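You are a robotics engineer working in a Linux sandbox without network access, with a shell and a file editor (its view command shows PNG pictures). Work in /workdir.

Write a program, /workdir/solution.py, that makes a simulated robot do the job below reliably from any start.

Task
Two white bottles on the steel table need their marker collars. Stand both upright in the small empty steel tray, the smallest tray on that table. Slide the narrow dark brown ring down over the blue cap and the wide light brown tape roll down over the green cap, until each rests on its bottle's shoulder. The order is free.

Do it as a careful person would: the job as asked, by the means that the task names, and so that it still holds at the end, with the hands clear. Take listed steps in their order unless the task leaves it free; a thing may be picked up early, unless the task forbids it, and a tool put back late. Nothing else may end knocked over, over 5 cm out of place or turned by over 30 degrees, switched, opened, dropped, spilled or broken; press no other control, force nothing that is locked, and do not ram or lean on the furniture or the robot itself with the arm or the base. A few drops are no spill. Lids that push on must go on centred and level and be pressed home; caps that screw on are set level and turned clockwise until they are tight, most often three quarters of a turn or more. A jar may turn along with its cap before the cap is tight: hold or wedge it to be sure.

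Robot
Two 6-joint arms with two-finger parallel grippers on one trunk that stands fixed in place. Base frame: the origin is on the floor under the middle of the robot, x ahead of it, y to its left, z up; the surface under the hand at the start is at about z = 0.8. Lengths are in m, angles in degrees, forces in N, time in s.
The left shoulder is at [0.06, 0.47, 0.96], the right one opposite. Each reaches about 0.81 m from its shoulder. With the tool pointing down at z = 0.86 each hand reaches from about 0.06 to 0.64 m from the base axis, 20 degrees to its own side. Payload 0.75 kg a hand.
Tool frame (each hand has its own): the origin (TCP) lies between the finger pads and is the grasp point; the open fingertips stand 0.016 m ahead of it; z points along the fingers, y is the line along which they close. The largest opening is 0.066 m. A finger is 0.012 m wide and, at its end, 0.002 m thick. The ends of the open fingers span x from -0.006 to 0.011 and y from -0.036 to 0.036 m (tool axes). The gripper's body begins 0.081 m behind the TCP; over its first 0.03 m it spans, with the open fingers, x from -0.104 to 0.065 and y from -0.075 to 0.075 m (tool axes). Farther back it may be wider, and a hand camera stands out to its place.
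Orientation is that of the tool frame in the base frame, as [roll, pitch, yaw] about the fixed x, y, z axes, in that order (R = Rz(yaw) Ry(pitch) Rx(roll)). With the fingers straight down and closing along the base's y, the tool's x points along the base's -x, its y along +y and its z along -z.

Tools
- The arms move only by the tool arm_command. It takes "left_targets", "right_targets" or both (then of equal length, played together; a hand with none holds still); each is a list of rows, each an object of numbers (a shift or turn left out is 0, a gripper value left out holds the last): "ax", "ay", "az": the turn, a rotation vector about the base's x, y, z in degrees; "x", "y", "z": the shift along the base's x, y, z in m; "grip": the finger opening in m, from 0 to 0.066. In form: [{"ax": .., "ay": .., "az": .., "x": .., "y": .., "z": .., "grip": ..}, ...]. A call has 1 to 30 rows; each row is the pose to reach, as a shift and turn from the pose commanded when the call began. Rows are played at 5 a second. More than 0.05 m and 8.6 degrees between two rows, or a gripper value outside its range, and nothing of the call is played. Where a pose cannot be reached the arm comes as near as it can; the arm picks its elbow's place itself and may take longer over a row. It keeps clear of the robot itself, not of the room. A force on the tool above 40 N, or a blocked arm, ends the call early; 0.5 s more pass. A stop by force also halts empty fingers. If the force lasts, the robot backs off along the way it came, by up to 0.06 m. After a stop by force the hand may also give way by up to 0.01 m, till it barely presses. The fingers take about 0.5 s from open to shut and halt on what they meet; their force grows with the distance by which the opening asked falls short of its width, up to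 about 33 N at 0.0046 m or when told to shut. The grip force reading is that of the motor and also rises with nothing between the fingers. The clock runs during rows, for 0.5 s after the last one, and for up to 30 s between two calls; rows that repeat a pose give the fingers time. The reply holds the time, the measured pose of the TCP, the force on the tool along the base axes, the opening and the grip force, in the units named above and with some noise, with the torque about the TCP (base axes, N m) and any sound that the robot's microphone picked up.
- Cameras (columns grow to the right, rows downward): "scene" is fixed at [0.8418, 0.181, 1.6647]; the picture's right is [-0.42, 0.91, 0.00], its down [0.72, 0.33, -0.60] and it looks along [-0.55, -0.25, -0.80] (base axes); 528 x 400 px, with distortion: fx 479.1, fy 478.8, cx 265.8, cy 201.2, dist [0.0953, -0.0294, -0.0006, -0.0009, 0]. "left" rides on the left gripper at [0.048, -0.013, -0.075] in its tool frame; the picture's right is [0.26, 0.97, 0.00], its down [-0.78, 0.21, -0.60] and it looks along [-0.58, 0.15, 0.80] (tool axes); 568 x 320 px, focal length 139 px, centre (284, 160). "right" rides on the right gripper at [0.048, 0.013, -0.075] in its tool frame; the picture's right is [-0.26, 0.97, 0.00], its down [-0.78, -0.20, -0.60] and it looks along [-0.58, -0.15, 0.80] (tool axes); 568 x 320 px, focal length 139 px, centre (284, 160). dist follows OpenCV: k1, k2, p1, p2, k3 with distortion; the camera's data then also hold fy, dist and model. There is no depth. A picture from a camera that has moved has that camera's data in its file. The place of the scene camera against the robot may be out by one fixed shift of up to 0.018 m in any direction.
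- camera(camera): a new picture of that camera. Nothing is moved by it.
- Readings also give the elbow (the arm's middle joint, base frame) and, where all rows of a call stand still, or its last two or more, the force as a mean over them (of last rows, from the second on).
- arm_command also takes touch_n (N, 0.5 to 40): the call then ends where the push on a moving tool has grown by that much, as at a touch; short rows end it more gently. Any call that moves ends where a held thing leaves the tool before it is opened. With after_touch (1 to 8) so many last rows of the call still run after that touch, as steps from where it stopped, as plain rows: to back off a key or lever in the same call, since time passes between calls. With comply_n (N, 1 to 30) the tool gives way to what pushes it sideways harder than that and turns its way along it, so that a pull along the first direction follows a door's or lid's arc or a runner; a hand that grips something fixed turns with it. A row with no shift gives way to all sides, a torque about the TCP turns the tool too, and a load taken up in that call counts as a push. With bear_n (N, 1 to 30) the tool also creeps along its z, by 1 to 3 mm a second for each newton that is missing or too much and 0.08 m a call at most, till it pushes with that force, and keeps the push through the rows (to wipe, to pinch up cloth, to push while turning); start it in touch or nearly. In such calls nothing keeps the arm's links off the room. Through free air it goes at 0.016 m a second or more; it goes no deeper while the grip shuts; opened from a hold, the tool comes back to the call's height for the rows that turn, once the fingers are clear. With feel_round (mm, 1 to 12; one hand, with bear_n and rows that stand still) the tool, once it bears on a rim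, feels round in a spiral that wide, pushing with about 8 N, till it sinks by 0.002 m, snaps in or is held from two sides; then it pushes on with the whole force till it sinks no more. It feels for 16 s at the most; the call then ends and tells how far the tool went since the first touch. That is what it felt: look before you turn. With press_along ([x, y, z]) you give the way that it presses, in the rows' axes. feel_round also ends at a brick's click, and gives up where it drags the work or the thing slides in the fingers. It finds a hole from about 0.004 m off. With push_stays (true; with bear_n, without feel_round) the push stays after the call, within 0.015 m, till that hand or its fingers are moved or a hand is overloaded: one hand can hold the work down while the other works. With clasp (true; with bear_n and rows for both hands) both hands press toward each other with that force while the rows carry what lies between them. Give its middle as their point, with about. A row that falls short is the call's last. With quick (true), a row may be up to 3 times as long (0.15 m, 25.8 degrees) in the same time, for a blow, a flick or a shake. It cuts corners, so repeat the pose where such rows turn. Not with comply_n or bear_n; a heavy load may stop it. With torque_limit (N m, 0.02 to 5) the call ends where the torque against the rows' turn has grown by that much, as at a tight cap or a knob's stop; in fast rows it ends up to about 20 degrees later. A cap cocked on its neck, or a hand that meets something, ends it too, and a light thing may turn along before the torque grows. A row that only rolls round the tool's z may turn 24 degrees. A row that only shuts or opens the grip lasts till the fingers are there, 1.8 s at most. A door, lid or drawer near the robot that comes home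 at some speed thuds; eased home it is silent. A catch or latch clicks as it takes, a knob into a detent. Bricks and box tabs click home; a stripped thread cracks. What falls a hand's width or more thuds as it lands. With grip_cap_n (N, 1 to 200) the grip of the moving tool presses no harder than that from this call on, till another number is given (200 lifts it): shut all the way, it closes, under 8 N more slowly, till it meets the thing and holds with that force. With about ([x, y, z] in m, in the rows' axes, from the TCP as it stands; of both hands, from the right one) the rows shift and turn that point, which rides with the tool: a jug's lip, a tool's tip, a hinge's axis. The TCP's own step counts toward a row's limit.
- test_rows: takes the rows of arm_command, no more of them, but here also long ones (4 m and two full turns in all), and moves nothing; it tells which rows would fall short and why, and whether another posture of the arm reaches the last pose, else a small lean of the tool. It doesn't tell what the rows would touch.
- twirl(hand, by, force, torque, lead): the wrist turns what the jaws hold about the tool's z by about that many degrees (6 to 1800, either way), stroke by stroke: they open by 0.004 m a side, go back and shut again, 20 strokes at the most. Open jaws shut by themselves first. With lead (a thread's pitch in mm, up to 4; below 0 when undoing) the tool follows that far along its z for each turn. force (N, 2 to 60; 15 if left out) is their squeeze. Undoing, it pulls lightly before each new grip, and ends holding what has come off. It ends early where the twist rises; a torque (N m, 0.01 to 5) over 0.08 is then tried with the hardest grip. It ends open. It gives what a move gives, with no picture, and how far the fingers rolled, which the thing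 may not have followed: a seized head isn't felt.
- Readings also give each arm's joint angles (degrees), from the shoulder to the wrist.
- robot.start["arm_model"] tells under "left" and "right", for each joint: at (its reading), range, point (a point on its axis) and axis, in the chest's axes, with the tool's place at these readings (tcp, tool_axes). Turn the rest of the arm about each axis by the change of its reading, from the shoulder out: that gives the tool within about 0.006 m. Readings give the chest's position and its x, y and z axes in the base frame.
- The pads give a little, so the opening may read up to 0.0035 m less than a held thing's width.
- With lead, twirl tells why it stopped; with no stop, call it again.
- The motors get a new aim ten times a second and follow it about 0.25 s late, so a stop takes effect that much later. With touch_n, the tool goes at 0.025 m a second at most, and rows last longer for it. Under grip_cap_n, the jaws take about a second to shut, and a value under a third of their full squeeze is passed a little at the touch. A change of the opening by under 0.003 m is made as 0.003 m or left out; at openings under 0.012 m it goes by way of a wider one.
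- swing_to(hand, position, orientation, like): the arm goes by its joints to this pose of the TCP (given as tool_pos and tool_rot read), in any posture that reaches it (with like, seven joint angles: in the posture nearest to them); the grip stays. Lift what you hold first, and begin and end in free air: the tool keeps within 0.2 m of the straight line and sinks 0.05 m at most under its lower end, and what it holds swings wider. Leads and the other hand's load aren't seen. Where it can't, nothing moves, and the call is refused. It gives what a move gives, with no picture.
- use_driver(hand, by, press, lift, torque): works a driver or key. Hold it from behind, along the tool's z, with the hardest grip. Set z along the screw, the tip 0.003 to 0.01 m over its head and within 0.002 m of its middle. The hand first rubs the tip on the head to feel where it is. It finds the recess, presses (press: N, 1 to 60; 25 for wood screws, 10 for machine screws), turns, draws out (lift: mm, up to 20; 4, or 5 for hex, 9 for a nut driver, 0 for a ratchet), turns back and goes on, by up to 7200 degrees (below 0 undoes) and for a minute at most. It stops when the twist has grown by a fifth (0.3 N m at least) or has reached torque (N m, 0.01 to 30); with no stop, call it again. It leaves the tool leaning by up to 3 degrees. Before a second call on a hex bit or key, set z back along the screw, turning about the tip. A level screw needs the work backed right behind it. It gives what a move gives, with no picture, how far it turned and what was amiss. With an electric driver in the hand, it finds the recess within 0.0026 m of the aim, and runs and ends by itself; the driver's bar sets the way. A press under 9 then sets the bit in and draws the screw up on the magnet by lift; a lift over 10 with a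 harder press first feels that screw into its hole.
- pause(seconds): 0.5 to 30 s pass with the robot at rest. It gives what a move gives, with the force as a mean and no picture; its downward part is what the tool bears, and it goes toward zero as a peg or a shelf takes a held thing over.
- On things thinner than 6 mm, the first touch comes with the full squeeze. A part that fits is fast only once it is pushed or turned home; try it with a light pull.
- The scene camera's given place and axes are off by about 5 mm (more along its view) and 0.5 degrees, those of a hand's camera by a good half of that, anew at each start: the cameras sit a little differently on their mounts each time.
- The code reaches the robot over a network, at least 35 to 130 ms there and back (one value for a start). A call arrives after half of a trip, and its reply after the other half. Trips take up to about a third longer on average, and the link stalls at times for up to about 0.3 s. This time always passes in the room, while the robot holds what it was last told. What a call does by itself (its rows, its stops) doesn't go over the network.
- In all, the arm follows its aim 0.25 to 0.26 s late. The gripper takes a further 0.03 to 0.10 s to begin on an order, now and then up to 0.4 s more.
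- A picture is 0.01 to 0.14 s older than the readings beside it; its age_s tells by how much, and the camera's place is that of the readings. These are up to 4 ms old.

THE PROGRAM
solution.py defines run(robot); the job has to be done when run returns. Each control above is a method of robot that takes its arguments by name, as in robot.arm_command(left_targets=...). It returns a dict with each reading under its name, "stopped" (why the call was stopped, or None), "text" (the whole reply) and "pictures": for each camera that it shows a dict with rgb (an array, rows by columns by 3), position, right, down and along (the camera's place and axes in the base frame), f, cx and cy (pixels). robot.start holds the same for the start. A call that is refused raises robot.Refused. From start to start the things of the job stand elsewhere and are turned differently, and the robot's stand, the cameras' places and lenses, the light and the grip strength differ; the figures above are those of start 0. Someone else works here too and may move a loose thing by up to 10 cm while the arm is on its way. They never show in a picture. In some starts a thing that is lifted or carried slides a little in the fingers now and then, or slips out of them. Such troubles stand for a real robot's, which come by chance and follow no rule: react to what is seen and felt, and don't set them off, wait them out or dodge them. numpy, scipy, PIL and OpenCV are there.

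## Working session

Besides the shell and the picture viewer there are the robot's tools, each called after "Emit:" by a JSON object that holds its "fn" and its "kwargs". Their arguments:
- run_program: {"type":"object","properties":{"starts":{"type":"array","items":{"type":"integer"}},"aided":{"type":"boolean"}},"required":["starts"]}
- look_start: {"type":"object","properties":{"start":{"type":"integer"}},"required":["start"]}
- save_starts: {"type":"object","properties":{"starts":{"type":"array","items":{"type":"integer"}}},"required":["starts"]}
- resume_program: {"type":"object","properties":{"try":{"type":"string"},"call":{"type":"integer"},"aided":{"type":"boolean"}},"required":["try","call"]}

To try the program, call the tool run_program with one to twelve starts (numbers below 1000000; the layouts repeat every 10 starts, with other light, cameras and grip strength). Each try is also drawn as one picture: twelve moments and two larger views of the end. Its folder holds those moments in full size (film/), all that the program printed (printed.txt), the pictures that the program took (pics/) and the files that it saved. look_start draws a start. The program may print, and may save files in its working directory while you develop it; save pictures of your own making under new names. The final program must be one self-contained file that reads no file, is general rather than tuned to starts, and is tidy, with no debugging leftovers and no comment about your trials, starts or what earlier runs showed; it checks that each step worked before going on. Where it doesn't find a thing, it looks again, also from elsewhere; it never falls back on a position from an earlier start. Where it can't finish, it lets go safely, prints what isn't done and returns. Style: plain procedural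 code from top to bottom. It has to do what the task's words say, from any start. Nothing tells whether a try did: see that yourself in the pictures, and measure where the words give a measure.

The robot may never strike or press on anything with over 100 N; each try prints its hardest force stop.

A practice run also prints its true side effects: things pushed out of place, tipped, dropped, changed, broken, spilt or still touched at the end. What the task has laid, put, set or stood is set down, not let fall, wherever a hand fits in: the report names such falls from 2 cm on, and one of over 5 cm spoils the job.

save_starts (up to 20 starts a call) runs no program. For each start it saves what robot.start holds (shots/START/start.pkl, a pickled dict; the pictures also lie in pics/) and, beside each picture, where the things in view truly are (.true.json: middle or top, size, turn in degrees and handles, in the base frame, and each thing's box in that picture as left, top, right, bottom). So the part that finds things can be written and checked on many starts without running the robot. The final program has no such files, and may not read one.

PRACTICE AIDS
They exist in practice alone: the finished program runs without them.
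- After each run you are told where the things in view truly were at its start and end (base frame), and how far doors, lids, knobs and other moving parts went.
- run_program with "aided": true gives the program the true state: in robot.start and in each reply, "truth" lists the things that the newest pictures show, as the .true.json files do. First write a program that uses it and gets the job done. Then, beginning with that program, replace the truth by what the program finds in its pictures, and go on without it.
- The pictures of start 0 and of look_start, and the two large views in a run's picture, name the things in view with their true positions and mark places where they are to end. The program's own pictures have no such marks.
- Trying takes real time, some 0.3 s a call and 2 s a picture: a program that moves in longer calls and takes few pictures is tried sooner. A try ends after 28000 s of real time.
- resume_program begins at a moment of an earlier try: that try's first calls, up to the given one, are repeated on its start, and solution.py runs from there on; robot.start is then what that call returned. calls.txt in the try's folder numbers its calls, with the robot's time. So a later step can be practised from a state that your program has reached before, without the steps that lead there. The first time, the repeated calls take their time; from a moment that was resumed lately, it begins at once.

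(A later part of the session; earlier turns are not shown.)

```bash
cd /workdir && ls && ls src runs && sed -E 's/ +/ /g; s/t=[0-9.]+ //' runs/008_start2/out.txt | cut -c1-220 | head -120
```

```text
an1.py
an2.py
an3.py
an4.py
an5.py
dev.py
exp_base.py
kin.py
pics
runs
shots
solution.py
src
start0
t_hand.py
t_scene.py
t_tray.py
v
runs:
002_start0
003_start0
003_start1
003_start2
003_start3
004_start0
007_start0
007_start3
007_start4
007_start5
007_start8
008_start2

src:
a_head.py
b_vision.py
move [0.2502 0.4696 1.1289] err [ 0.2 -0.4 -1.1] [-0. 0.1 0.2] F [8.6, 0.7, 6.1] w 0.066 0.0 
move [ 0.2497 -0.4683 1.129 ] err [-0.3 1.7 -1. ] [-0. 0.3 0.1] F [10.1, 0.3, 6.9] w 0.066 0.0 
grip [0.2489 0.4697 1.1288] F [8.0, -2.2, 4.9] w 0.0 25.8 
grip [0.2489 0.4698 1.1288] F [-1.6, 1.1, 0.3] w 0.0659 0.1 
 truth saline bottle [0.526, 0.084, 0.895] tilt 0 [0.8, 0.99] -88.0
move [ 0.4207 -0.2519 1.0994] err [ 0.7 -1.9 -0.6] [ 0.1 0.5 -0.1] F [-10.3, -7.5, -6.0] w 0.066 0.1 
move [ 0.4523 -0.0034 1.0775] err [ 0.5 0.8 -2.5] [ 0. -0.1 0.2] F [-10.0, -12.5, -2.8] w 0.066 0.1 
 truth saline bottle [0.526, 0.084, 0.895] tilt 0 [0.8, 0.99] -88.0
move [0.4955 0.05 1.0255] err [-1.7 0.3 0.5] [-0.1 0.2 0.3] F [-14.3, -16.3, -2.7] w 0.066 0.2 
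 truth saline bottle [0.526, 0.084, 0.895] tilt 0 [0.8, 0.99] -88.0
move [0.5214 0.0823 0.9815] err [-1.8 1.7 -1.8] [-0.2 0.1 0.4] F [-15.8, -16.8, -1.2] w 0.066 0.1 
move [0.526 0.08 0.9822] err [ 2.8 -0.6 -1.1] [ 0.2 -0.3 -0.6] F [19.2, 22.7, -1.3] w 0.066 0.1 
 truth saline bottle [0.526, 0.084, 0.895] tilt 0 [0.8, 0.99] -88.0
grip [0.5268 0.0791 0.9827] F [10.2, 13.4, -0.8] w 0.0371 32.9 
move [0.5274 0.0862 1.0406] err [ 4.2 5.6 -4.7] [-0.2 -0.2 0. ] F [9.7, 11.5, -16.2] w 0.0371 33.3 
 truth saline bottle [0.527, 0.091, 0.953] tilt 1 [0.858, 1.049] -87.0
move [0.5276 0.0828 1.0275] err [-38.8 185.4 -17.8] [-1.2 0.8 13.8] F [-19.4, -21.9, -11.1] w 0.0371 32.7 stopped in row 2 (right hand): the force on the tool passed its limit at 40 N (the readings are from after the sto
 truth saline bottle [0.525, 0.086, 0.94] tilt 2 [0.843, 1.036] -87.0
move [0.5313 0.06 0.9833] err [-35.1 162.6 -12. ] [-2.9 3.5 12. ] F [-18.3, -19.8, -6.1] w 0.037 33.0 stopped in row 4 (right hand): the force on the tool passed its limit at 40 N (the readings are from after the stop); 
move [ 0.56 -0.0848 0.9799] err [-6.4 17.8 -5.4] [1.2 0.4 0.6] F [10.2, 14.1, 2.2] w 0.0377 32.8 
move [ 0.5675 -0.1033 0.9789] err [ 1.1 -0.7 -0.4] [ 0.1 -0.4 -0.3] F [9.4, 15.5, -0.1] w 0.0377 32.9 
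grip [ 0.5672 -0.103 0.9789] F [-0.1, -1.3, -0.5] w 0.0658 0.0 
move [ 0.4873 -0.1775 1.026 ] err [ 3.8 -14.8 -37.3] [-5.1 2.1 -0.4] F [11.8, 8.9, -2.2] w 0.0658 0.0 
 truth saline bottle [0.586, -0.071, 0.9] tilt 24 [0.791, 1.009] -92.0
move [ 0.3514 -0.3279 1.1206] err [1.4 2.1 0.6] [ 0.1 -0.4 -0.2] F [-12.6, -4.3, -9.9] w 0.0658 0.1 
 truth peptone bottle [0.492, -0.535, 0.885] tilt 0 [0.8, 0.97] 68.0
move [ 0.4183 -0.2511 1.0992] err [-1.7 -1.1 -0.8] [-0.3 0.3 0.5] F [-11.9, -8.6, -7.6] w 0.0658 0.0 
move [ 0.4882 -0.5326 1.061 ] err [-0.7 1.9 1. ] [-0.4 0.2 -0.3] F [-14.1, 2.8, -5.6] w 0.0658 0.2 
 truth peptone bottle [0.492, -0.535, 0.885] tilt 0 [0.8, 0.97] 68.0
move [ 0.4916 -0.5358 1.0052] err [ 0.8 -1. 0.2] [-0.2 0. -0.4] F [1.1, 0.8, 6.3] w 0.0658 0.0 
 truth peptone bottle [0.492, -0.535, 0.885] tilt 0 [0.8, 0.97] 68.0
move [ 0.49 -0.5357 0.9657] err [-1. -0.9 -0.2] [ 0. -0. 0.1] F [2.7, 1.1, 5.4] w 0.0658 0.0 
move [ 0.4927 -0.5346 0.966 ] err [1.7 0.2 0.1] [ 0.1 -0.3 0.3] F [-13.4, 1.3, -2.7] w 0.0658 0.1 
 truth peptone bottle [0.492, -0.535, 0.885] tilt 0 [0.8, 0.97] 68.0
grip [ 0.4927 -0.5346 0.9661] F [-10.0, 1.4, 1.0] w 0.0371 33.3 
move [ 0.4922 -0.5339 1.0302] err [1.2 0.9 2.3] [ 0. -0.6 0.3] F [3.5, -0.1, -13.6] w 0.0371 33.0 
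 truth peptone bottle [0.492, -0.535, 0.949] tilt 0 [0.864, 1.035] 68.0
move [ 0.5677 -0.2415 1.0262] err [-1.4 -1.1 -1.7] [ 1.3 0.7 -0.5] F [-26.7, -12.9, -15.0] w 0.0371 33.3 
 truth peptone bottle [0.567, -0.239, 0.945] tilt 1 [0.859, 1.031] 99.0
move [ 0.57 -0.2406 0.978 ] err [ 0.9 -0.2 0.1] [ 0.3 0.5 -0.1] F [28.0, 12.6, -1.5] w 0.0371 33.3 
move [ 0.5696 -0.2404 0.9703] err [0.5 0. 2.4] [ 0.2 -0.1 0.1] F [27.2, 11.4, 0.8] w 0.0371 33.4 
move [ 0.5698 -0.24 0.9703] err [0.7 0.4 8.4] [ 0.4 -1.1 0. ] F [14.7, 5.7, 16.4] w 0.0371 32.9 
grip [ 0.5698 -0.24 0.9703] F [0.1, -0.1, -0.6] w 0.066 0.1 
move [ 0.5644 -0.2423 1.0321] err [ -2.1 -0.7 -13.8] [-0.9 1.5 0.1] F [-23.4, -11.1, -9.5] w 0.066 0.1 
 truth peptone bottle [0.569, -0.24, 0.889] tilt 0 [0.804, 0.974] 100.0
move [ 0.3514 -0.3291 1.1213] err [1.4 0.9 1.3] [ 0.1 -0. -0.2] F [12.5, 5.5, 6.5] w 0.066 0.0 
 truth nearly spent tape roll [0.302, -0.12, 0.824] tilt 0 [0.8, 0.848] -158.0
 truth saline bottle [0.611, -0.037, 0.895] tilt 0 [0.8, 0.99] -95.0
move [ 0.3301 -0.1491 1.0483] err [-1.3 -3.9 0.3] [-0.5 0.1 0.1] F [1.4, -0.3, 6.8] w 0.04 0.2 
 truth nearly spent tape roll [0.302, -0.12, 0.824] tilt 0 [0.8, 0.848] -158.0
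move [ 0.3288 -0.1437 0.8876] err [-2.6 1.5 -0.4] [ 0.2 -0.1 0.4] F [0.2, -0.5, 1.6] w 0.04 0.1 
 truth nearly spent tape roll [0.302, -0.12, 0.824] tilt 0 [0.8, 0.848] -158.0
move [ 0.3328 -0.144 0.8454] err [1.4 1.2 3.4] [ 0.5 -0.3 -0.2] F [-0.5, 3.3, 6.8] w 0.0401 0.1 
move [ 0.3326 -0.1469 0.8412] err [ 1.2 -1.7 -0.8] [ 0.1 -0.1 -0.5] F [1.1, 1.3, 5.2] w 0.04 0.1 
 truth nearly spent tape roll [0.3, -0.125, 0.83] tilt 9 [0.797, 0.862] -158.0
grip [ 0.3312 -0.1474 0.8394] F [-3.4, -1.4, 6.9] w 0.0077 33.2 
 truth nearly spent tape roll [0.294, -0.134, 0.83] tilt 9 [0.797, 0.862] -145.0
move [ 0.3328 -0.1431 0.8783] err [1.4 2.1 0.3] [ 0.1 -0.6 -0. ] F [1.8, 0.4, -4.4] w 0.006 32.5 
 truth nearly spent tape roll [0.3, -0.127, 0.866] tilt 14 [0.83, 0.902] -148.0
move [ 0.331 -0.1449 1.0635] err [-0.4 0.3 -0.5] [0.2 0.1 0.4] F [0.9, 2.0, -8.2] w 0.006 32.8 
move [ 0.65 -0.1201 1.054 ] err [-25.1 -1.6 0. ] [-0.5 -0.3 1.6] F [-7.9, -4.5, -0.2] w 0.0059 32.7 
 truth nearly spent tape roll [0.625, -0.091, 1.045] tilt 15 [1.008, 1.082] -164.0
move [ 0.6201 -0.0699 1.0505] err [ 25.6 -53.9 -3.5] [-0.5 0.1 0.8] F [-12.6, -8.2, -2.7] w 0.0059 32.7 
 truth nearly spent tape roll [0.595, -0.04, 1.042] tilt 15 [1.005, 1.079] -165.0
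move [ 0.6206 -0.0701 1.049 ] err [-14.2 -2.8 -5. ] [-0.5 0.4 0.4] F [-8.7, -5.9, -1.1] w 0.0059 33.2 
 truth nearly spent tape roll [0.597, -0.04, 1.041] tilt 15 [1.004, 1.078] -165.0
 truth saline bottle [0.611, -0.037, 0.895] tilt 0 [0.8, 0.99] -95.0
move [ 0.6206 -0.0701 1.0492] err [-14. -3. 0.2] [-0.4 0.3 0.4] F [-8.1, -6.5, -0.5] w 0.0059 33.0 
 truth nearly spent tape roll [0.597, -0.04, 1.041] tilt 15 [1.004, 1.078] -165.0
move [ 0.6312 -0.0668 1.0224] err [-3.4 0.3 -1.6] [-0.5 0.4 0.1] F [-5.2, -3.1, 2.6] w 0.0059 33.3 
 truth nearly spent tape roll [0.608, -0.036, 1.014] tilt 15 [0.977, 1.052] -166.0
move [ 0.6364 -0.0671 0.9921] err [ 1.8 -0. -2.9] [-0.4 0.3 -0.1] F [30.3, 21.1, 3.4] w 0.0059 33.1 
 truth nearly spent tape roll [0.612, -0.037, 0.984] tilt 15 [0.947, 1.021] -166.0
move [ 0.6343 -0.0677 0.9899] err [-0.3 -0.6 4.9] [ 0.5 -0.4 -0. ] F [29.9, 20.3, 4.8] w 0.0059 32.9 
 truth nearly spent tape roll [0.61, -0.038, 0.982] tilt 16 [0.943, 1.02] -166.0
move [ 0.6346 -0.0684 0.9804] err [ 0. -1.3 1.4] [ 0.4 -0.2 0. ] F [4.9, 3.3, 8.5] w 0.0059 32.8 
 truth nearly spent tape roll [0.61, -0.038, 0.972] tilt 16 [0.934, 1.01] -166.0
grip [ 0.6352 -0.0696 0.9801] F [-5.3, -4.7, -3.4] w 0.0146 0.1 
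 truth nearly spent tape roll [0.606, -0.046, 0.963] tilt 12 [0.928, 0.999] -162.0
 truth saline bottle [0.611, -0.037, 0.895] tilt 0 [0.8, 0.99] -94.0
move [ 0.6315 -0.065 1.0226] err [ -3.1 2.1 -31.4] [-0. 0.2 0.2] F [-7.3, -6.8, -0.4] w 0.0149 0.0 
 truth nearly spent tape roll [0.606, -0.045, 0.963] tilt 11 [0.929, 0.997] -160.0
 truth saline bottle [0.611, -0.037, 0.895] tilt 0 [0.8, 0.99] -94.0
move [ 0.2821 -0.3294 1.0917] err [ 2.1 0.6 -28.3] [-1.4 2. 0.3] F [10.2, 7.2, 5.3] w 0.0656 0.1 
 truth nearly spent tape roll [0.151, 0.098, 0.086] tilt 90 [0.037, 0.135] 108.0
 truth saline bottle [0.043, 0.198, 0.085] tilt 90 [0.03, 0.139] 97.0
 truth spare tape roll [0.317, -0.446, 0.824] tilt 0 [0.8, 0.848] -74.0
 truth peptone bottle [0.569, -0.24, 0.889] tilt 0 [0.804, 0.974] 100.0
move [ 0.3098 -0.398 1.0486] err [-1.5 0.3 0.6] [-0.4 -0.1 -0.2] F [9.8, 4.8, 6.3] w 0.0606 0.1 
 truth spare tape roll [0.317, -0.446, 0.824] tilt 0 [0.8, 0.848] -74.0
move [ 0.3111 -0.3998 0.8892] err [-0.2 -1.5 1.2] [ 0.1 0.1 -0. ] F [0.5, 1.3, 6.9] w 0.0606 0.0 
 truth spare tape roll [0.317, -0.446, 0.824] tilt 0 [0.8, 0.848] -74.0
move [ 0.3106 -0.3982 0.842 ] err [-0.7 0.1 0. ] [ 0.2 0.1 -0.2] F [2.1, -1.0, 7.6] w 0.0606 0.0 
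move [ 0.3103 -0.3985 0.8405] err [-1. -0.2 -1.5] [-0.2 -0.2 0.1] F [0.2, -0.4, 7.5] w 0.0606 0.0 
 truth spare tape roll [0.317, -0.446, 0.824] tilt 0 [0.8, 0.848] -74.0
grip [ 0.3101 -0.3986 0.8401] F [-4.1, -0.5, 0.4] w 0.0262 32.6 
 truth spare tape roll [0.315, -0.445, 0.824] tilt 0 [0.8, 0.849] -75.0
move [ 0.3147 -0.398 0.8788] err [3.4 0.3 0.8] [ 0.1 -0.2 -0.2] F [0.5, 0.8, -13.8] w 0.0262 32.5 
 truth spare tape roll [0.319, -0.445, 0.863] tilt 0 [0.839, 0.888] -76.0
move [ 0.3119 -0.3972 1.0433] err [ 0.6 1.1 -0.7] [0.1 0. 0.2] F [2.1, 1.4, -8.6] w 0.0262 33.4 
move [ 0.5072 -0.1038 1.0329] err [-0.5 0.5 -1.1] [ 0.2 0.2 -0.3] F [-20.8, -19.1, -12.7] w 0.0262 32.9 
 truth spare tape roll [0.526, -0.145, 1.017] tilt 0 [0.992, 1.041] -57.0
move [ 0.5916 -0.2899 1.0332] err [ 0.8 -1.7 -0.8] [ 0.2 0.1 -0.1] F [-26.5, -8.5, -12.8] w 0.0262 32.5 
 truth spare tape roll [0.611, -0.332, 1.018] tilt 1 [0.993, 1.043] -57.0
move [ 0.5481 -0.1957 1.0327] err [-1.1 0.6 -1.3] [0.1 0.4 0.6] F [-11.2, -6.0, -6.4] w 0.0262 32.9 
 truth spare tape roll [0.568, -0.237, 1.017] tilt 1 [0.992, 1.042] -56.0
 truth peptone bottle [0.569, -0.24, 0.889] tilt 0 [0.804, 0.974] 100.0
move [ 0.55 -0.197 1.0272] err [ 0.9 1.7 -1.8] [-0.5 0.1 -0.1] F [30.2, 18.7, 6.4] w 0.0262 33.2 
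 truth spare tape roll [0.57, -0.239, 1.012] tilt 1 [0.986, 1.038] -57.0
move [ 0.5498 -0.2007 1.0044] err [ 0.7 -2. 0.4] [-0. -0.1 -0.6] F [26.6, 15.2, 4.2] w 0.0262 32.8 
 truth spare tape roll [0.569, -0.243, 0.989] tilt 1 [0.964, 1.014] -57.0
move [ 0.5487 -0.1984 0.9822] err [-0.4 0.3 0.2] [-0. -0.1 0.2] F [26.6, 14.5, 2.4] w 0.0262 32.8 
 truth spare tape roll [0.569, -0.24, 0.967] tilt 1 [0.942, 0.992] -57.0
move [ 0.5474 -0.1978 0.972 ] err [-1.7 0.9 0. ] [0.2 0.1 0.2] F [4.6, 3.2, 4.3] w 0.0262 32.7 
 truth spare tape roll [0.567, -0.239, 0.956] tilt 1 [0.931, 0.981] -57.0
move [ 0.5483 -0.1976 0.9693] err [-0.8 1.1 3.3] [ 0.3 -0.2 0.1] F [0.8, 1.0, 4.7] w 0.026 32.8 
 truth spare tape roll [0.569, -0.239, 0.954] tilt 1 [0.929, 0.979] -57.0
grip [ 0.5485 -0.1979 0.9693] F [2.5, 1.1, 0.9] w 0.036 0.0 
 truth spare tape roll [0.569, -0.239, 0.954] tilt 1 [0.929, 0.979] -57.0
 truth peptone bottle [0.569, -0.24, 0.889] tilt 0 [0.804, 0.974] 100.0
```

```bash
cd /workdir && cat exp_base.py && echo ------- && sed -n "$(($(wc -l < exp_base.py)+1)),\$p" solution.py
```

```text
import pickle, time
import numpy as np, cv2
from scipy.spatial.transform import Rotation as Rot
np.set_printoptions(precision=4, suppress=True, linewidth=200)
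LOG=[]
S={}
SH={'left':np.array([0.06,0.47,0.96]),'right':np.array([0.06,-0.47,0.96])}
def note(tag,r):
    LOG.append((tag,r))
    if 'left_tool_pos' in r: S['r']=r
    t=r.get('truth')
    if t:
        if isinstance(t,dict): t=t.get('things',[])
        for x in t: S.setdefault('th',{})[x['name']]=x
    return r
def pose(h):
    r=S['r']; return np.array(r[h+'_tool_pos']),Rot.from_euler('xyz',r[h+'_tool_rot'],degrees=True).as_matrix()
def ori(a,t):
    a,t=np.radians([a,t]); z=np.array([np.sin(t)*np.cos(a),np.sin(t)*np.sin(a),-np.cos(t)]); y=np.array([-np.sin(a),np.cos(a),0])
    return np.stack([np.cross(y,z),y,z],1)
def az(h,p): return np.degrees(np.arctan2(p[1]-SH[h][1],p[0]-SH[h][0]))
def show(tag,h,p=None,R=None):
    r=S['r']; q,Q=pose(h)
    e='' if p is None else 'err %s %s'%(np.round((q-p)*1000,1),np.round(Rot.from_matrix(Q@R.T).as_rotvec(degrees=True),1))
    print('%-10s t=%.1f'%(tag,r['time']),q,e,'F',r[h+'_wrist_force'],'w',r[h+'_grip_width'],r[h+'_grasp_force'],r['stopped'] or '')

L1,L2,L3=0.306,0.300,0.2
PLAY={'left':np.zeros(4),'right':np.zeros(4)}; LOAD={'left':0.,'right':0.}
UP=np.array([0,0,1.])
def posture(h,p,R):
    w=p-L3*R[:,2]; d=w-SH[h]; r=np.hypot(d[0],d[1]); u=np.array([d[0],d[1],0])/r; n=np.cross(UP,u)
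    b=np.arccos(np.clip((d@d-L1**2-L2**2)/(2*L1*L2),-1,1)); a=np.arctan2(d[2],r)+np.arctan2(L2*np.sin(b),L1+L2*np.cos(b))
    e=SH[h]+L1*(np.cos(a)*u+np.sin(a)*UP); f=(w-e)/np.linalg.norm(w-e); k=np.cross(f,R[:,2])
    q=np.degrees([np.arctan2(d[1],d[0]),-a,b,np.arccos(f@R[:,2])])
    ax=np.array([UP,n,n,k/np.linalg.norm(k)]); lin=np.cross(ax,p-np.array([SH[h],SH[h],e,w]))
    return q,ax,lin
def lead(ax,lin,play,load):
    lev=-lin[:,2]
    sag=np.array([0,0.39,0.27,0.8])*load*lev
    half=np.array([0.15,0.3+1.45*lev[1],0.47,0.22])+0.3*np.abs(sag)
    d=play*half-sag-np.array([0,2.1*lev[1],0,0])
    return np.r_[np.radians(d)@lin,d@ax]
def move(robot,h,p,R,grip=None,step=0.03,tag='move',hold=0,load=None,**kw):
    q,Q=pose(h); p=np.array(p,float); d=p-q; w=Rot.from_matrix(R@Q.T).as_rotvec(degrees=True)
    n=int(max(2,np.ceil(np.linalg.norm(d)/step),np.ceil(np.linalg.norm(w)/6)))
    j0,ax,lin=posture(h,q,Q); l0=lead(ax,lin,PLAY[h],LOAD[h])
    if load is not None: LOAD[h]=load
    rows=[]; prev=np.zeros(6)
    for s in list(np.arange(1,n+1)/n)+[1]*hold:
        j,ax,lin=posture(h,q+d*s,Rot.from_rotvec(w*s,degrees=True).as_matrix()@Q)
        k=np.abs(j-j0)>0.1; PLAY[h][k]=np.sign(j-j0)[k]; k|=np.sign(j-j0)==PLAY[h]; j0[k]=j[k]
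        v=np.r_[d*s,w*s]+lead(ax,lin,PLAY[h],LOAD[h])-l0
        m=int(max(np.linalg.norm((v-prev)[:3])/0.045,np.linalg.norm((v-prev)[3:])/8))+1
        for i in range(1,m+1):
            row=dict(zip(('x','y','z','ax','ay','az'),map(float,prev+(v-prev)*i/m)))
            if grip is not None: row['grip']=grip
            rows.append(row)
        prev=v
    r=note(tag,robot.arm_command(**{h+'_targets':rows},**kw)); r['rows']=rows; r['hand']=h; r['goal']=(p,R); show(tag,h,p,R); return r
def grip(robot,h,g,**kw):
    r=note('grip',robot.arm_command(**{h+'_targets':[{'grip':g}]},**kw)); show('grip',h); return r
def cam(robot,c,tag=''):
    return note('cam '+c+' '+tag,robot.camera(camera=c))
def tr(n):
    t=S['th'][n]; print('    truth',n,t['centre'],'tilt',t.get('tilt'),t.get('foot_top_z'),t['yaw']); return np.array(t['centre'])
def run(robot):
    note('start',robot.start)
    import sys; o=sys.stdout; sys.stdout=open('out.txt','w')
    try: main(robot)
    finally: sys.stdout.close(); sys.stdout=o; pickle.dump(LOG,open('log.pkl','wb'))
-------
def main(robot):
    for h,sg in (('left',1),('right',-1)):
        move(robot,h,[0.25,sg*0.47,1.13],ori(0,0))
    grip(robot,'left',0); cam(robot,'left'); grip(robot,'left',0.066)
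    h='right'; sg=-1
    for n,top,t,T in (('saline bottle',0.99,[0.57,-0.10],62),('peptone bottle',0.97,[0.57,-0.24],12)):
        c=tr(n); R=ori(az(h,c),T); u=np.cross(R[:,1],UP); k=np.tan(np.radians(T-10))
        move(robot,h,[0.42,-0.25,1.1],ori(30,T/2))
        move(robot,h,np.array([c[0],c[1],top+0.09])-0.09*k*u,R)
        cam(robot,h); c=tr(n)
        move(robot,h,np.array([c[0],c[1],top+0.035])-0.035*k*u,R)
        cam(robot,h); c=tr(n)
        g=np.array([c[0],c[1],top-0.009])-0.005*R[:,2]
        move(robot,h,g,R,step=0.015)
        move(robot,h,g,R,step=0.015)
        cam(robot,h); tr(n)
        grip(robot,h,0)
        move(robot,h,g+[0,0,0.062],R,step=0.015,load=5)
        cam(robot,h); tr(n)
        R=ori(az(h,t),T); g=np.array([t[0],t[1],top-0.009])-0.005*R[:,2]
        move(robot,h,g+[0,0,0.062],R,step=0.02)
        cam(robot,h); cam(robot,'scene'); tr(n)
        for z in (0.012,0.002,-0.004):
            move(robot,h,g+[0,0,z],R,step=0.015)
        grip(robot,h,0.066)
        move(robot,h,g+[0,0,0.08]-0.08*k*np.cross(R[:,1],UP),R,step=0.02,load=0)
        cam(robot,h); tr(n)
        move(robot,h,[0.35,sg*0.33,1.12],ori(-sg*30,0))
        cam(robot,'scene')
    for n,b,top,rm,wl,ld,rest,T,sd in (('nearly spent tape roll','saline bottle',0.994,0.0385,0.006,0.3,-0.003,42,1),('spare tape roll','peptone bottle',0.974,0.048,0.027,2,0.004,12,-1)):
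        c=tr(n); bb=tr(b)
        R=ori(az(h,c),T)
        g=c-sd*rm*R[:,1]-0.006*R[:,2]; g[2]=0.848
        move(robot,h,g+[0,0,0.2],R,grip=wl+0.034)
        cam(robot,h); c=tr(n); g=c-sd*rm*R[:,1]-0.006*R[:,2]; g[2]=0.848
        move(robot,h,g+[0,0,0.04],R)
        cam(robot,h); tr(n)
        move(robot,h,g+[0,0,-0.006],R,step=0.015)
        move(robot,h,g+[0,0,-0.006],R,step=0.015)
        cam(robot,h); tr(n)
        grip(robot,h,0)
        cam(robot,h); tr(n)
        move(robot,h,g+[0,0,0.03],R,step=0.015,load=ld)
        cam(robot,h); tr(n)
        move(robot,h,[g[0],g[1],top+0.07],R)
        R=ori(az(h,bb),T); g=bb-sd*rm*R[:,1]; g[2]=top
        move(robot,h,g+[0,0,0.06]+sd*(0.055+wl*1.7)*-R[:,1],R)
        cam(robot,h); tr(n)
        move(robot,h,g+[0,0,0.06]+sd*(0.055+wl*1.7)*R[:,1],R)
        cam(robot,h); tr(n)
        move(robot,h,g+[0,0,0.06],R)
        cam(robot,h); cam(robot,'scene'); e=tr(n)-tr(b); g[:2]=pose(h)[0][:2]-e[:2]
        for z in (0.055,0.03,rest+0.004,rest-0.006,rest-0.012):
            move(robot,h,g+[0,0,z],R,step=0.01)
            cam(robot,h); tr(n)
        grip(robot,h,wl+0.009)
        cam(robot,h); tr(n); tr(b)
        move(robot,h,g+[0,0,0.06],R,step=0.01,load=0)
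        cam(robot,h); tr(n); tr(b)
        move(robot,h,[0.28,sg*0.33,1.12],ori(-sg*30,0),grip=0.066)
        cam(robot,'scene'); tr(n); tr(b)
```

```bash
cd /workdir && cat src/a_head.py src/b_vision.py dev.py kin.py
```

```text
"""Stand two bottles in the small steel tray and slide a marker collar over each cap."""
import cv2
import numpy as np
from scipy.spatial.transform import Rotation

UP = np.array([0.0, 0.0, 1.0])
HANDS = ("left", "right")

# Sizes of the things (m) and their weights (N).
TABLE_Z = 0.8
TRAY_HALF = np.array([0.162, 0.122])
TRAY_CORNER = 0.032
TRAY_FLOOR_HALF = np.array([0.143, 0.103])
TRAY_RIM = 0.042
TRAY_FLOOR = 0.004
CAP_RADIUS = 0.019
RING_HEIGHT = 0.048
# A thing's place is the middle of its top face; "radius" and "depth" describe its coloured part.
THINGS = {
    "blue": dict(colour="blue", radius=CAP_RADIUS, depth=0.019, bore=0.0, height=0.19, body=0.04, weight=5.0),
    "green": dict(colour="green", radius=CAP_RADIUS, depth=0.0185, bore=0.0, height=0.17, body=0.042, weight=5.0),
    "narrow": dict(colour="brown", radius=0.041, depth=RING_HEIGHT, bore=0.036, height=RING_HEIGHT, body=0.041, weight=0.3),
    "wide": dict(colour="brown", radius=0.062, depth=RING_HEIGHT, bore=0.034, height=RING_HEIGHT, body=0.062, weight=2.0),
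}
# Mix of red, green and blue that falls when going outward over an edge of each colour.
CONTRAST = dict(blue=(-1, 0, 1), green=(-0.6, 1, -0.4), brown=(1, 0, -1), black=(-0.3, -0.4, -0.3))

# A finger in tool axes, with y counted outward from its pad: its two straight edges with their
# outward sides, and the corners of its wedge and of its knuckle.
FINGER_EDGES = [((0.0076, 0.0049, 0.014), (0.0153, 0.0197, -0.022), (1, 1, 0)),
                ((-0.003, 0.0008, 0.014), (-0.0257, 0.0069, -0.05), (-1, -1, 0))]
FINGER_PARTS = [
    [(0.007, 0.0, 0.021), (0.007, 0.003, 0.021), (-0.002, 0.0, 0.021), (0.016, 0.003, -0.022),
     (0.016, 0.021, -0.022), (-0.028, 0.006, -0.055), (0.02, 0.006, -0.055)],
    [(0.016, 0.02, -0.022), (0.019, 0.036, -0.029), (0.021, 0.05, -0.04), (0.021, 0.052, -0.055),
     (0.021, 0.006, -0.055), (-0.028, 0.006, -0.055), (-0.02, 0.008, -0.09), (-0.01, 0.07, -0.08)]]


# ---------------------------------------------------------------- geometry

def unit(v):
    return v / np.maximum(np.linalg.norm(v, axis=-1, keepdims=True), 1e-9)


def turn(rotvec_degrees):
    return Rotation.from_rotvec(rotvec_degrees, degrees=True).as_matrix()


def ramp(value, low, high):
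    return np.clip((value - low) / (high - low), 0.0, 1.0)


def angle_between(a, b):
    return np.degrees(np.arccos(np.clip(unit(a) @ unit(b), -1.0, 1.0)))


# ---------------------------------------------------------------- pictures

def make_view(picture):
    """A picture's camera data with its white-balanced colours and a 0..1 map of each colour."""
    rgb = cv2.GaussianBlur(np.asarray(picture["rgb"], np.float32), (0, 0), 0.7)
    high, low = rgb.max(axis=2), rgb.min(axis=2)
    grey = (low > 60) & (high < 245) & (high - low < 0.3 * high) & (rgb[..., 0] < 1.18 * rgb[..., 2])
    if grey.sum() > 500:
        cast = np.median(rgb[grey] / rgb[grey].mean(axis=1, keepdims=True), axis=0)
        rgb = rgb / cast * np.float32([0.98, 0.99, 1.03])
    r, g, b = rgb[..., 0], rgb[..., 1], rgb[..., 2]
    light = rgb.mean(axis=2)
    tint = (rgb.max(axis=2) - rgb.min(axis=2)) / (light + 15)
    return dict(
        position=np.array(picture["position"], float),
        axes=unit(np.array([picture["right"], picture["down"], picture["along"]], float)),
        focal=np.array([picture["f"], picture.get("fy", picture["f"])]),
        centre=np.array([picture["cx"], picture["cy"]]) - 0.5,
        dist=picture.get("dist"), rgb=rgb, light=light, clear=np.ones_like(light),
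        blue=ramp((b - r) / (b + r + 12), 0.17, 0.3) * ramp((b - g) / (b + g + 12), 0.03, 0.1),
        green=ramp((g - np.maximum(r, b)) / (g + 12), 0.08, 0.2),
        brown=ramp((r - b) / (r + b + 12), 0.1, 0.28) * ramp((r - g) / (r + g + 12), 0.03, 0.08),
        white=ramp(light, 60, 100) * ramp(tint, 0.35, 0.2),
        black=ramp(light, 75, 45) * ramp(tint, 0.45, 0.25))


def project(view, points):
    """Pixels of points; those behind or far beside the camera land outside the picture."""
    local = (points - view["position"]) @ view["axes"].T
    xy = np.clip(local[..., :2] / np.maximum(local[..., 2:], 1e-4), -8, 8)
    if view["dist"] is not None:
        k1, k2, p1, p2, k3 = view["dist"]
        x, y = xy[..., 0], xy[..., 1]
        rr = np.minimum(x * x + y * y, 1.5)
        gain = 1 + rr * (k1 + rr * (k2 + rr * k3))
        xy = np.stack([x * gain + 2 * p1 * x * y + p2 * (rr + 2 * x * x),
                       y * gain + 2 * p2 * x * y + p1 * (rr + 2 * y * y)], axis=-1)
    return xy * view["focal"] + view["centre"]


def sample(image, pixels):
    """Image values at a table of pixels; zero outside the picture."""
    pixels = np.asarray(pixels, np.float32)
    parts = [cv2.remap(image, pixels[i:i + 30000], None, cv2.INTER_LINEAR) for i in range(0, len(pixels), 30000)]
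    return np.concatenate(parts)


def outline(view, name, tops, axis, grow=0.0, count=24):
    """For each of several places of a thing, points round the silhouette of its coloured part."""
    thing = THINGS[name]
    sight = tops - view["position"]
    side = unit(np.cross(sight + 1e-6, axis))[:, None]
    away = np.cross(axis, side)
    angles = (np.arange(count) + 0.5)[:, None] * 2 * np.pi / count
    radial = np.cos(angles) * away + np.sin(angles) * side
    behind = np.sum(radial * sight[:, None], axis=-1, keepdims=True) + thing["radius"] > 0
    rise = np.where(behind, grow / 2, -thing["depth"] - grow / 2)
    return tops[:, None] + (thing["radius"] + grow) * radial + rise * axis, radial, behind


def match(view, name, tops, axis=UP):
    """How well (up to 1) the colours fit a thing at each of these places."""
    thing = THINGS[name]
    colour = view[thing["colour"]]
    pixel = np.median(np.linalg.norm(tops - view["position"], axis=1)) / view["focal"][0]
    margin = 0.002 + 1.3 * pixel
    inner, radial, _ = outline(view, name, tops, axis, -min(margin, 0.004))
    outer = outline(view, name, tops, axis, margin + 0.003)[0]
    face = tops[:, None] + (thing["radius"] + thing["bore"]) / 2 * radial
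    inner, outer = project(view, np.hstack([inner, face])), project(view, outer)
    seen_in = sample(view["clear"], inner)
    seen_out = sample(view["clear"], outer)
    size = 2 * min(int(0.003 / pixel + 0.4), 4) + 1
    filled = (sample(cv2.dilate(colour, np.ones((size, size), np.uint8)), inner) * seen_in).sum(axis=1) / (seen_in.sum(axis=1) + 1)
    spilt = (sample(colour, outer) * seen_out).sum(axis=1) / (seen_out.sum(axis=1) + 0.1)
    return (filled - spilt) * ramp(seen_in.mean(axis=1), 0.15, 0.7)


def search(view, name, top_z, near=None, within=0.0):
    """The best place of an upright thing with its top at this height, and its match."""
    xs, ys = np.meshgrid(np.arange(0.16, 0.85, 0.005), np.arange(-0.8, 0.8, 0.005))
    tops = np.stack([xs.ravel(), ys.ravel(), np.full(xs.size, top_z)], axis=1)
    if near is not None:
        tops = tops[np.linalg.norm(tops[:, :2] - near[:2], axis=1) < within]
    thing = THINGS[name]
    probes = (thing["radius"] + thing["bore"]) / 2 * np.array([[1, 0, 0], [0, 1, 0], [-1, 0, 0], [0, -1, 0]])
    if len(tops):
        tops = tops[sample(view[thing["colour"]], project(view, tops[:, None] + probes)).sum(axis=1) > 0.8]
    if not len(tops):
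        return None, 0.0
    scores = match(view, name, tops)
    return tops[scores.argmax()], scores.max()


def thing_edges(view, name, top, axis):
    """Points on a thing's visible edges, with the edges' directions and their outward sides."""
    thing = THINGS[name]
    points, radial, behind = (part[0] for part in outline(view, name, top[None], axis, count=64))
    edges = [(points, np.cross(axis, radial), radial + np.where(behind, 1.0, -1.0) * axis)]
    for i in np.flatnonzero(behind[:, 0] != np.roll(behind[:, 0], 1)):
        flank = unit(radial[i] + radial[i - 1])
        line = top + thing["radius"] * flank - np.linspace(0.15, 0.85, 5)[:, None] * thing["depth"] * axis
        edges.append((line, np.tile(axis, (5, 1)), np.tile(flank, (5, 1))))
    if thing["bore"]:
        edges.append((top + thing["bore"] * radial, np.cross(axis, radial), -radial))
    return [np.vstack(part) for part in zip(*edges)]


def find_edges(view, colour, edges, reach):
    """Pixel normals of model edges, the distances to the real edges along them, and the trust in each."""
    points, along, outward = edges
    pixels = project(view, points)
    normals = unit((project(view, points + 1e-4 * along) - pixels)[:, ::-1] * [1, -1])
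    normals *= np.sign(np.sum(normals * (project(view, points + 1e-4 * outward) - pixels), axis=1))[:, None]
    steps = np.arange(-reach - 3, reach + 3.1, 0.5)
    lines = pixels[:, None] + steps[:, None] * normals[:, None]
    rgb, inside, clear = (sample(view[key], lines) for key in ("rgb", colour, "clear"))
    level = rgb @ np.float32(CONTRAST[colour])
    before, after = slice(0, -8), slice(8, None)
    slope = np.linalg.norm(rgb[:, 5:-3] - rgb[:, 3:-5], axis=2)
    drop = (level[:, before] - level[:, after]) / (np.abs(level[:, before]) + 10)
    gate = ramp(inside[:, before], 0.15, 0.6) * ramp(drop, 0.1, 0.4) * (clear[:, before] * clear[:, after] > 0.99)
    steps = steps[4:-4]
    peak = (slope >= np.roll(slope, 1, axis=1)) & (slope > np.roll(slope, -1, axis=1)) & (np.abs(steps) <= reach)
    merit = peak * gate * slope / (slope + 10)
    best = np.clip((merit * (1 - 0.4 * (steps / reach) ** 2)).argmax(axis=1), 1, len(steps) - 2)
    rows = np.arange(len(points))
    left, mid, right = (slope[rows, best + k] for k in (-1, 0, 1))
    offsets = steps[best] + np.clip(0.25 * (right - left) / np.maximum(2 * mid - left - right, 1e-3), -0.5, 0.5)
    return normals, offsets, ramp(merit[rows, best], 0.12, 0.45), clear[:, clear.shape[1] // 2] > 0.99


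def fit_edges(view, colour, edges_at, place, axis, play, tilt_play, reaches):
    """Shift and tilt a model onto the picture's edges: its place, axis and share of edges found."""
    start, tilted = place, np.zeros(3)
    prior = np.diag(1 / np.r_[np.broadcast_to(play, 3), np.full(3, np.radians(tilt_play))] ** 2)
    for reach in reaches:
        edges = edges_at(place, axis)
        normals, offsets, trust, visible = find_edges(view, colour, edges, reach)
        points = edges[0]
        motions = [np.tile(e, (len(points), 1)) for e in np.eye(3)] + [np.cross(e, points - place) for e in np.eye(3)]
        pixels = project(view, points)
        slopes = np.stack([np.sum(normals * (project(view, points + 1e-5 * m) - pixels), axis=1) / 1e-5
                           for m in motions], axis=1)
        step = np.zeros(6)
        for spread in np.linspace(reach, max(0.5, reach / 5), 5):
            weights = trust / (1 + ((offsets - slopes @ step) / spread) ** 2) ** 2 / max(1.0, reach / 3) ** 2
            step = np.linalg.solve((slopes.T * weights) @ slopes + prior,
                                   (slopes.T * weights) @ offsets - prior @ np.r_[place - start, tilted])
        place, tilted, axis = place + step[:3], tilted + step[3:], turn(np.degrees(step[3:])) @ axis
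    agreeing = (trust > 0.3) & (np.abs(offsets - slopes @ step) < 1.2)
    return place, axis, agreeing.sum() / max(visible.sum(), 0.5 * len(points))


def fit_thing(view, name, top, axis=UP, play=0.02, tilt_play=0.5, reaches=(8, 6, 4, 3, 2)):
    return fit_edges(view, THINGS[name]["colour"], lambda p, a: thing_edges(view, name, p, a),
                     top, axis, play, tilt_play, reaches)


def finger_edges(tcp, frame, opening):
    edges = []
    for mirror in np.array([[1, -1, 1], [1, 1, 1]]):
        for tip, root, outward in FINGER_EDGES:
            line = tcp + ((np.linspace(tip, root, 16) + [0, opening / 2, 0]) * mirror) @ frame.T
            edges.append((line, np.tile(unit(line[1] - line[0]), (16, 1)), np.tile(frame @ (mirror * outward), (16, 1))))
    return [np.vstack(part) for part in zip(*edges)]


def hide(view, points, margin=2):
    """Mark what lies behind the hull of these points as not seen."""
    hull = cv2.convexHull(np.round(project(view, points)).astype(np.int32))
    cv2.fillConvexPoly(view["clear"], hull, 0.0)
    cv2.polylines(view["clear"], [hull], True, 0.0, 2 * margin)


def hide_fingers(view, tcp, frame, opening):
    for mirror in np.array([[1, -1, 1], [1, 1, 1]]):
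        for part in FINGER_PARTS:
            hide(view, tcp + ((np.array(part) + [0, opening / 2, 0]) * mirror) @ frame.T)


def tray_rim(yaw):
    """Points round the tray's rim, from its middle, and the direction of the rim's normal at each."""
    points, normals = [], []
    for k in range(4):
        out, along = TRAY_HALF[k % 2], TRAY_HALF[1 - k % 2] - TRAY_CORNER
        bend = np.radians(np.arange(5, 90, 10))
        side = [(out, t) for t in np.arange(-along, along, 0.008)]
        corner = np.column_stack([out - TRAY_CORNER * (1 - np.cos(bend)), along + TRAY_CORNER * np.sin(bend)])
        points.append(np.vstack([side, corner]) @ turn([0, 0, yaw + 90 * k])[:2, :2].T)
        normals.append(np.r_[np.zeros(len(side)), bend] + np.radians(yaw + 90 * k))
    return np.vstack(points), np.concatenate(normals)


def search_tray(view, middle, span, yaws):
    """The best fit of the small tray's rim to the picture's fine lines: middle, yaw and match."""
    cell, border = 0.003, 70
    half = np.ceil(np.array(span) / cell).astype(int) + border
    cells = np.dstack(np.meshgrid(np.arange(0, 2 * half[0] + 1, 0.5), np.arange(0, 2 * half[1] + 1, 0.5)))
    plane = np.dstack([middle + (cells - half) * cell, np.full(cells.shape[:2], TABLE_Z + TRAY_RIM)])
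    pixels = project(view, plane)
    shade = np.log(sample(view["light"], pixels) + 30)
    shade = cv2.GaussianBlur(shade, (0, 0), 0.7) - cv2.GaussianBlur(shade, (0, 0), 2.5)
    plain = view["clear"] * (1 - np.maximum.reduce([view["brown"], view["blue"], view["green"]]))
    seen = cv2.erode(sample(plain, pixels), np.ones((9, 9), np.uint8))
    gy, gx = np.gradient(shade)
    cos2, sin2, energy = (cv2.GaussianBlur(m, (0, 0), 2) for m in (gx * gx - gy * gy, 2 * gx * gy, gx * gx + gy * gy))
    if seen.max() < 0.5:
        return None, 0.0, 0.0
    grain = 3 * np.median(energy[seen > 0.5]) + 4e-6
    scale = seen / (0.7 * energy + 0.4 * cv2.GaussianBlur(energy, (0, 0), 6) + grain)
    cos2, sin2 = (cos2 * scale)[::2, ::2].copy(), (sin2 * scale)[::2, ::2].copy()
    best = (None, 0.0, 0.0)
    for yaw in yaws:
        points, normals = tray_rim(yaw)
        columns, rows = (np.round(points / cell).astype(int) + border).T
        score = 0
        for lines, expected in ((cos2, np.cos(2 * normals)), (sin2, np.sin(2 * normals))):
            pattern = np.zeros((2 * border + 1, 2 * border + 1), np.float32)
            np.add.at(pattern, (rows, columns), expected / len(points))
            score = score + cv2.matchTemplate(lines, pattern, cv2.TM_CCORR)
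        j, i = np.unravel_index(score.argmax(), score.shape)
        if score[j, i] > best[2]:
            best = (plane[2 * (j + border), 2 * (i + border), :2], float(yaw), float(score[j, i]))
    return best
import pickle,json,numpy as np,cv2,glob,os
def load(s):
    d=pickle.load(open(f'/workdir/shots/{s}/start.pkl','rb'))
    th={}
    for c in ('scene','left','right'):
        for t in json.load(open(f'/workdir/shots/{s}/pics/000_{c}.true.json'))['things']: th[t['name']]=t
    return d,th
def proj(p,X):
    X=np.atleast_2d(X)-np.array(p['position'])
    z=X@np.array(p['along']); x=X@np.array(p['right'])/z; y=X@np.array(p['down'])/z
    if p.get('dist') is not None:
        k1,k2,p1,p2,k3=p['dist']; r=x*x+y*y; g=1+k1*r+k2*r*r+k3*r**3
        x,y=x*g+2*p1*x*y+p2*(r+2*x*x), y*g+p1*(r+2*y*y)+2*p2*x*y
    return np.stack([p['cx']+p['f']*x,p['cy']+p.get('fy',p['f'])*y],1)
def circ(c,r,z,n=60):
    a=np.linspace(0,2*np.pi,n)
    return np.stack([c[0]+r*np.cos(a),c[1]+r*np.sin(a),np.full(n,z)],1)
def tile(ims,cols):
    h=max(i.shape[0] for i in ims); w=max(i.shape[1] for i in ims)
    ims=[cv2.copyMakeBorder(i,0,h-i.shape[0],0,w-i.shape[1],0) for i in ims]
    while len(ims)%cols: ims.append(np.zeros_like(ims[0]))
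    return np.vstack([np.hstack(ims[i:i+cols]) for i in range(0,len(ims),cols)])
NAMES={'blue':'saline bottle','green':'peptone bottle','narrow':'nearly spent tape roll','wide':'spare tape roll'}
def ttop(th,n):
    t=th[NAMES[n]]; H={'blue':.19,'green':.17}.get(n,.048); return np.array(t['centre'])+[0,0,H/2]
def src():
    return ''.join(open(f).read() for f in sorted(glob.glob('/workdir/src/[a-y]_*.py')))
np.set_printoptions(precision=1,suppress=True,linewidth=200)
import numpy as np
from scipy.spatial.transform import Rotation as Rot
J6=[0,1,3,4,5,6]
def fk(m,q,chest=np.array([0,0,0.96])):
    R=np.eye(3); t=np.zeros(3); ax=[]; pt=[]
    for k,j in enumerate(J6):
        a=np.array(m['axis'][j]); a=a/np.linalg.norm(a); p=np.array(m['point'][j])
        ax.append(R@a); pt.append(R@p+t)
        Q=Rot.from_rotvec(a*np.radians(q[k]-m['at'][j])).as_matrix()
        t=t+R@(p-Q@p); R=R@Q
    p=R@np.array(m['tcp'])+t
    J=np.array([np.r_[np.cross(a,p-c),a] for a,c in zip(ax,pt)]).T
    return p+chest,R@np.array(m['tool_axes']).T,J
def ik(m,p,R,q):
    q=np.array(q,float)
    for i in range(8):
        a,A,J=fk(m,q)
        q+=np.degrees(np.linalg.solve(J,np.r_[p-a,Rot.from_matrix(R@A.T).as_rotvec()]))
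    return q
```

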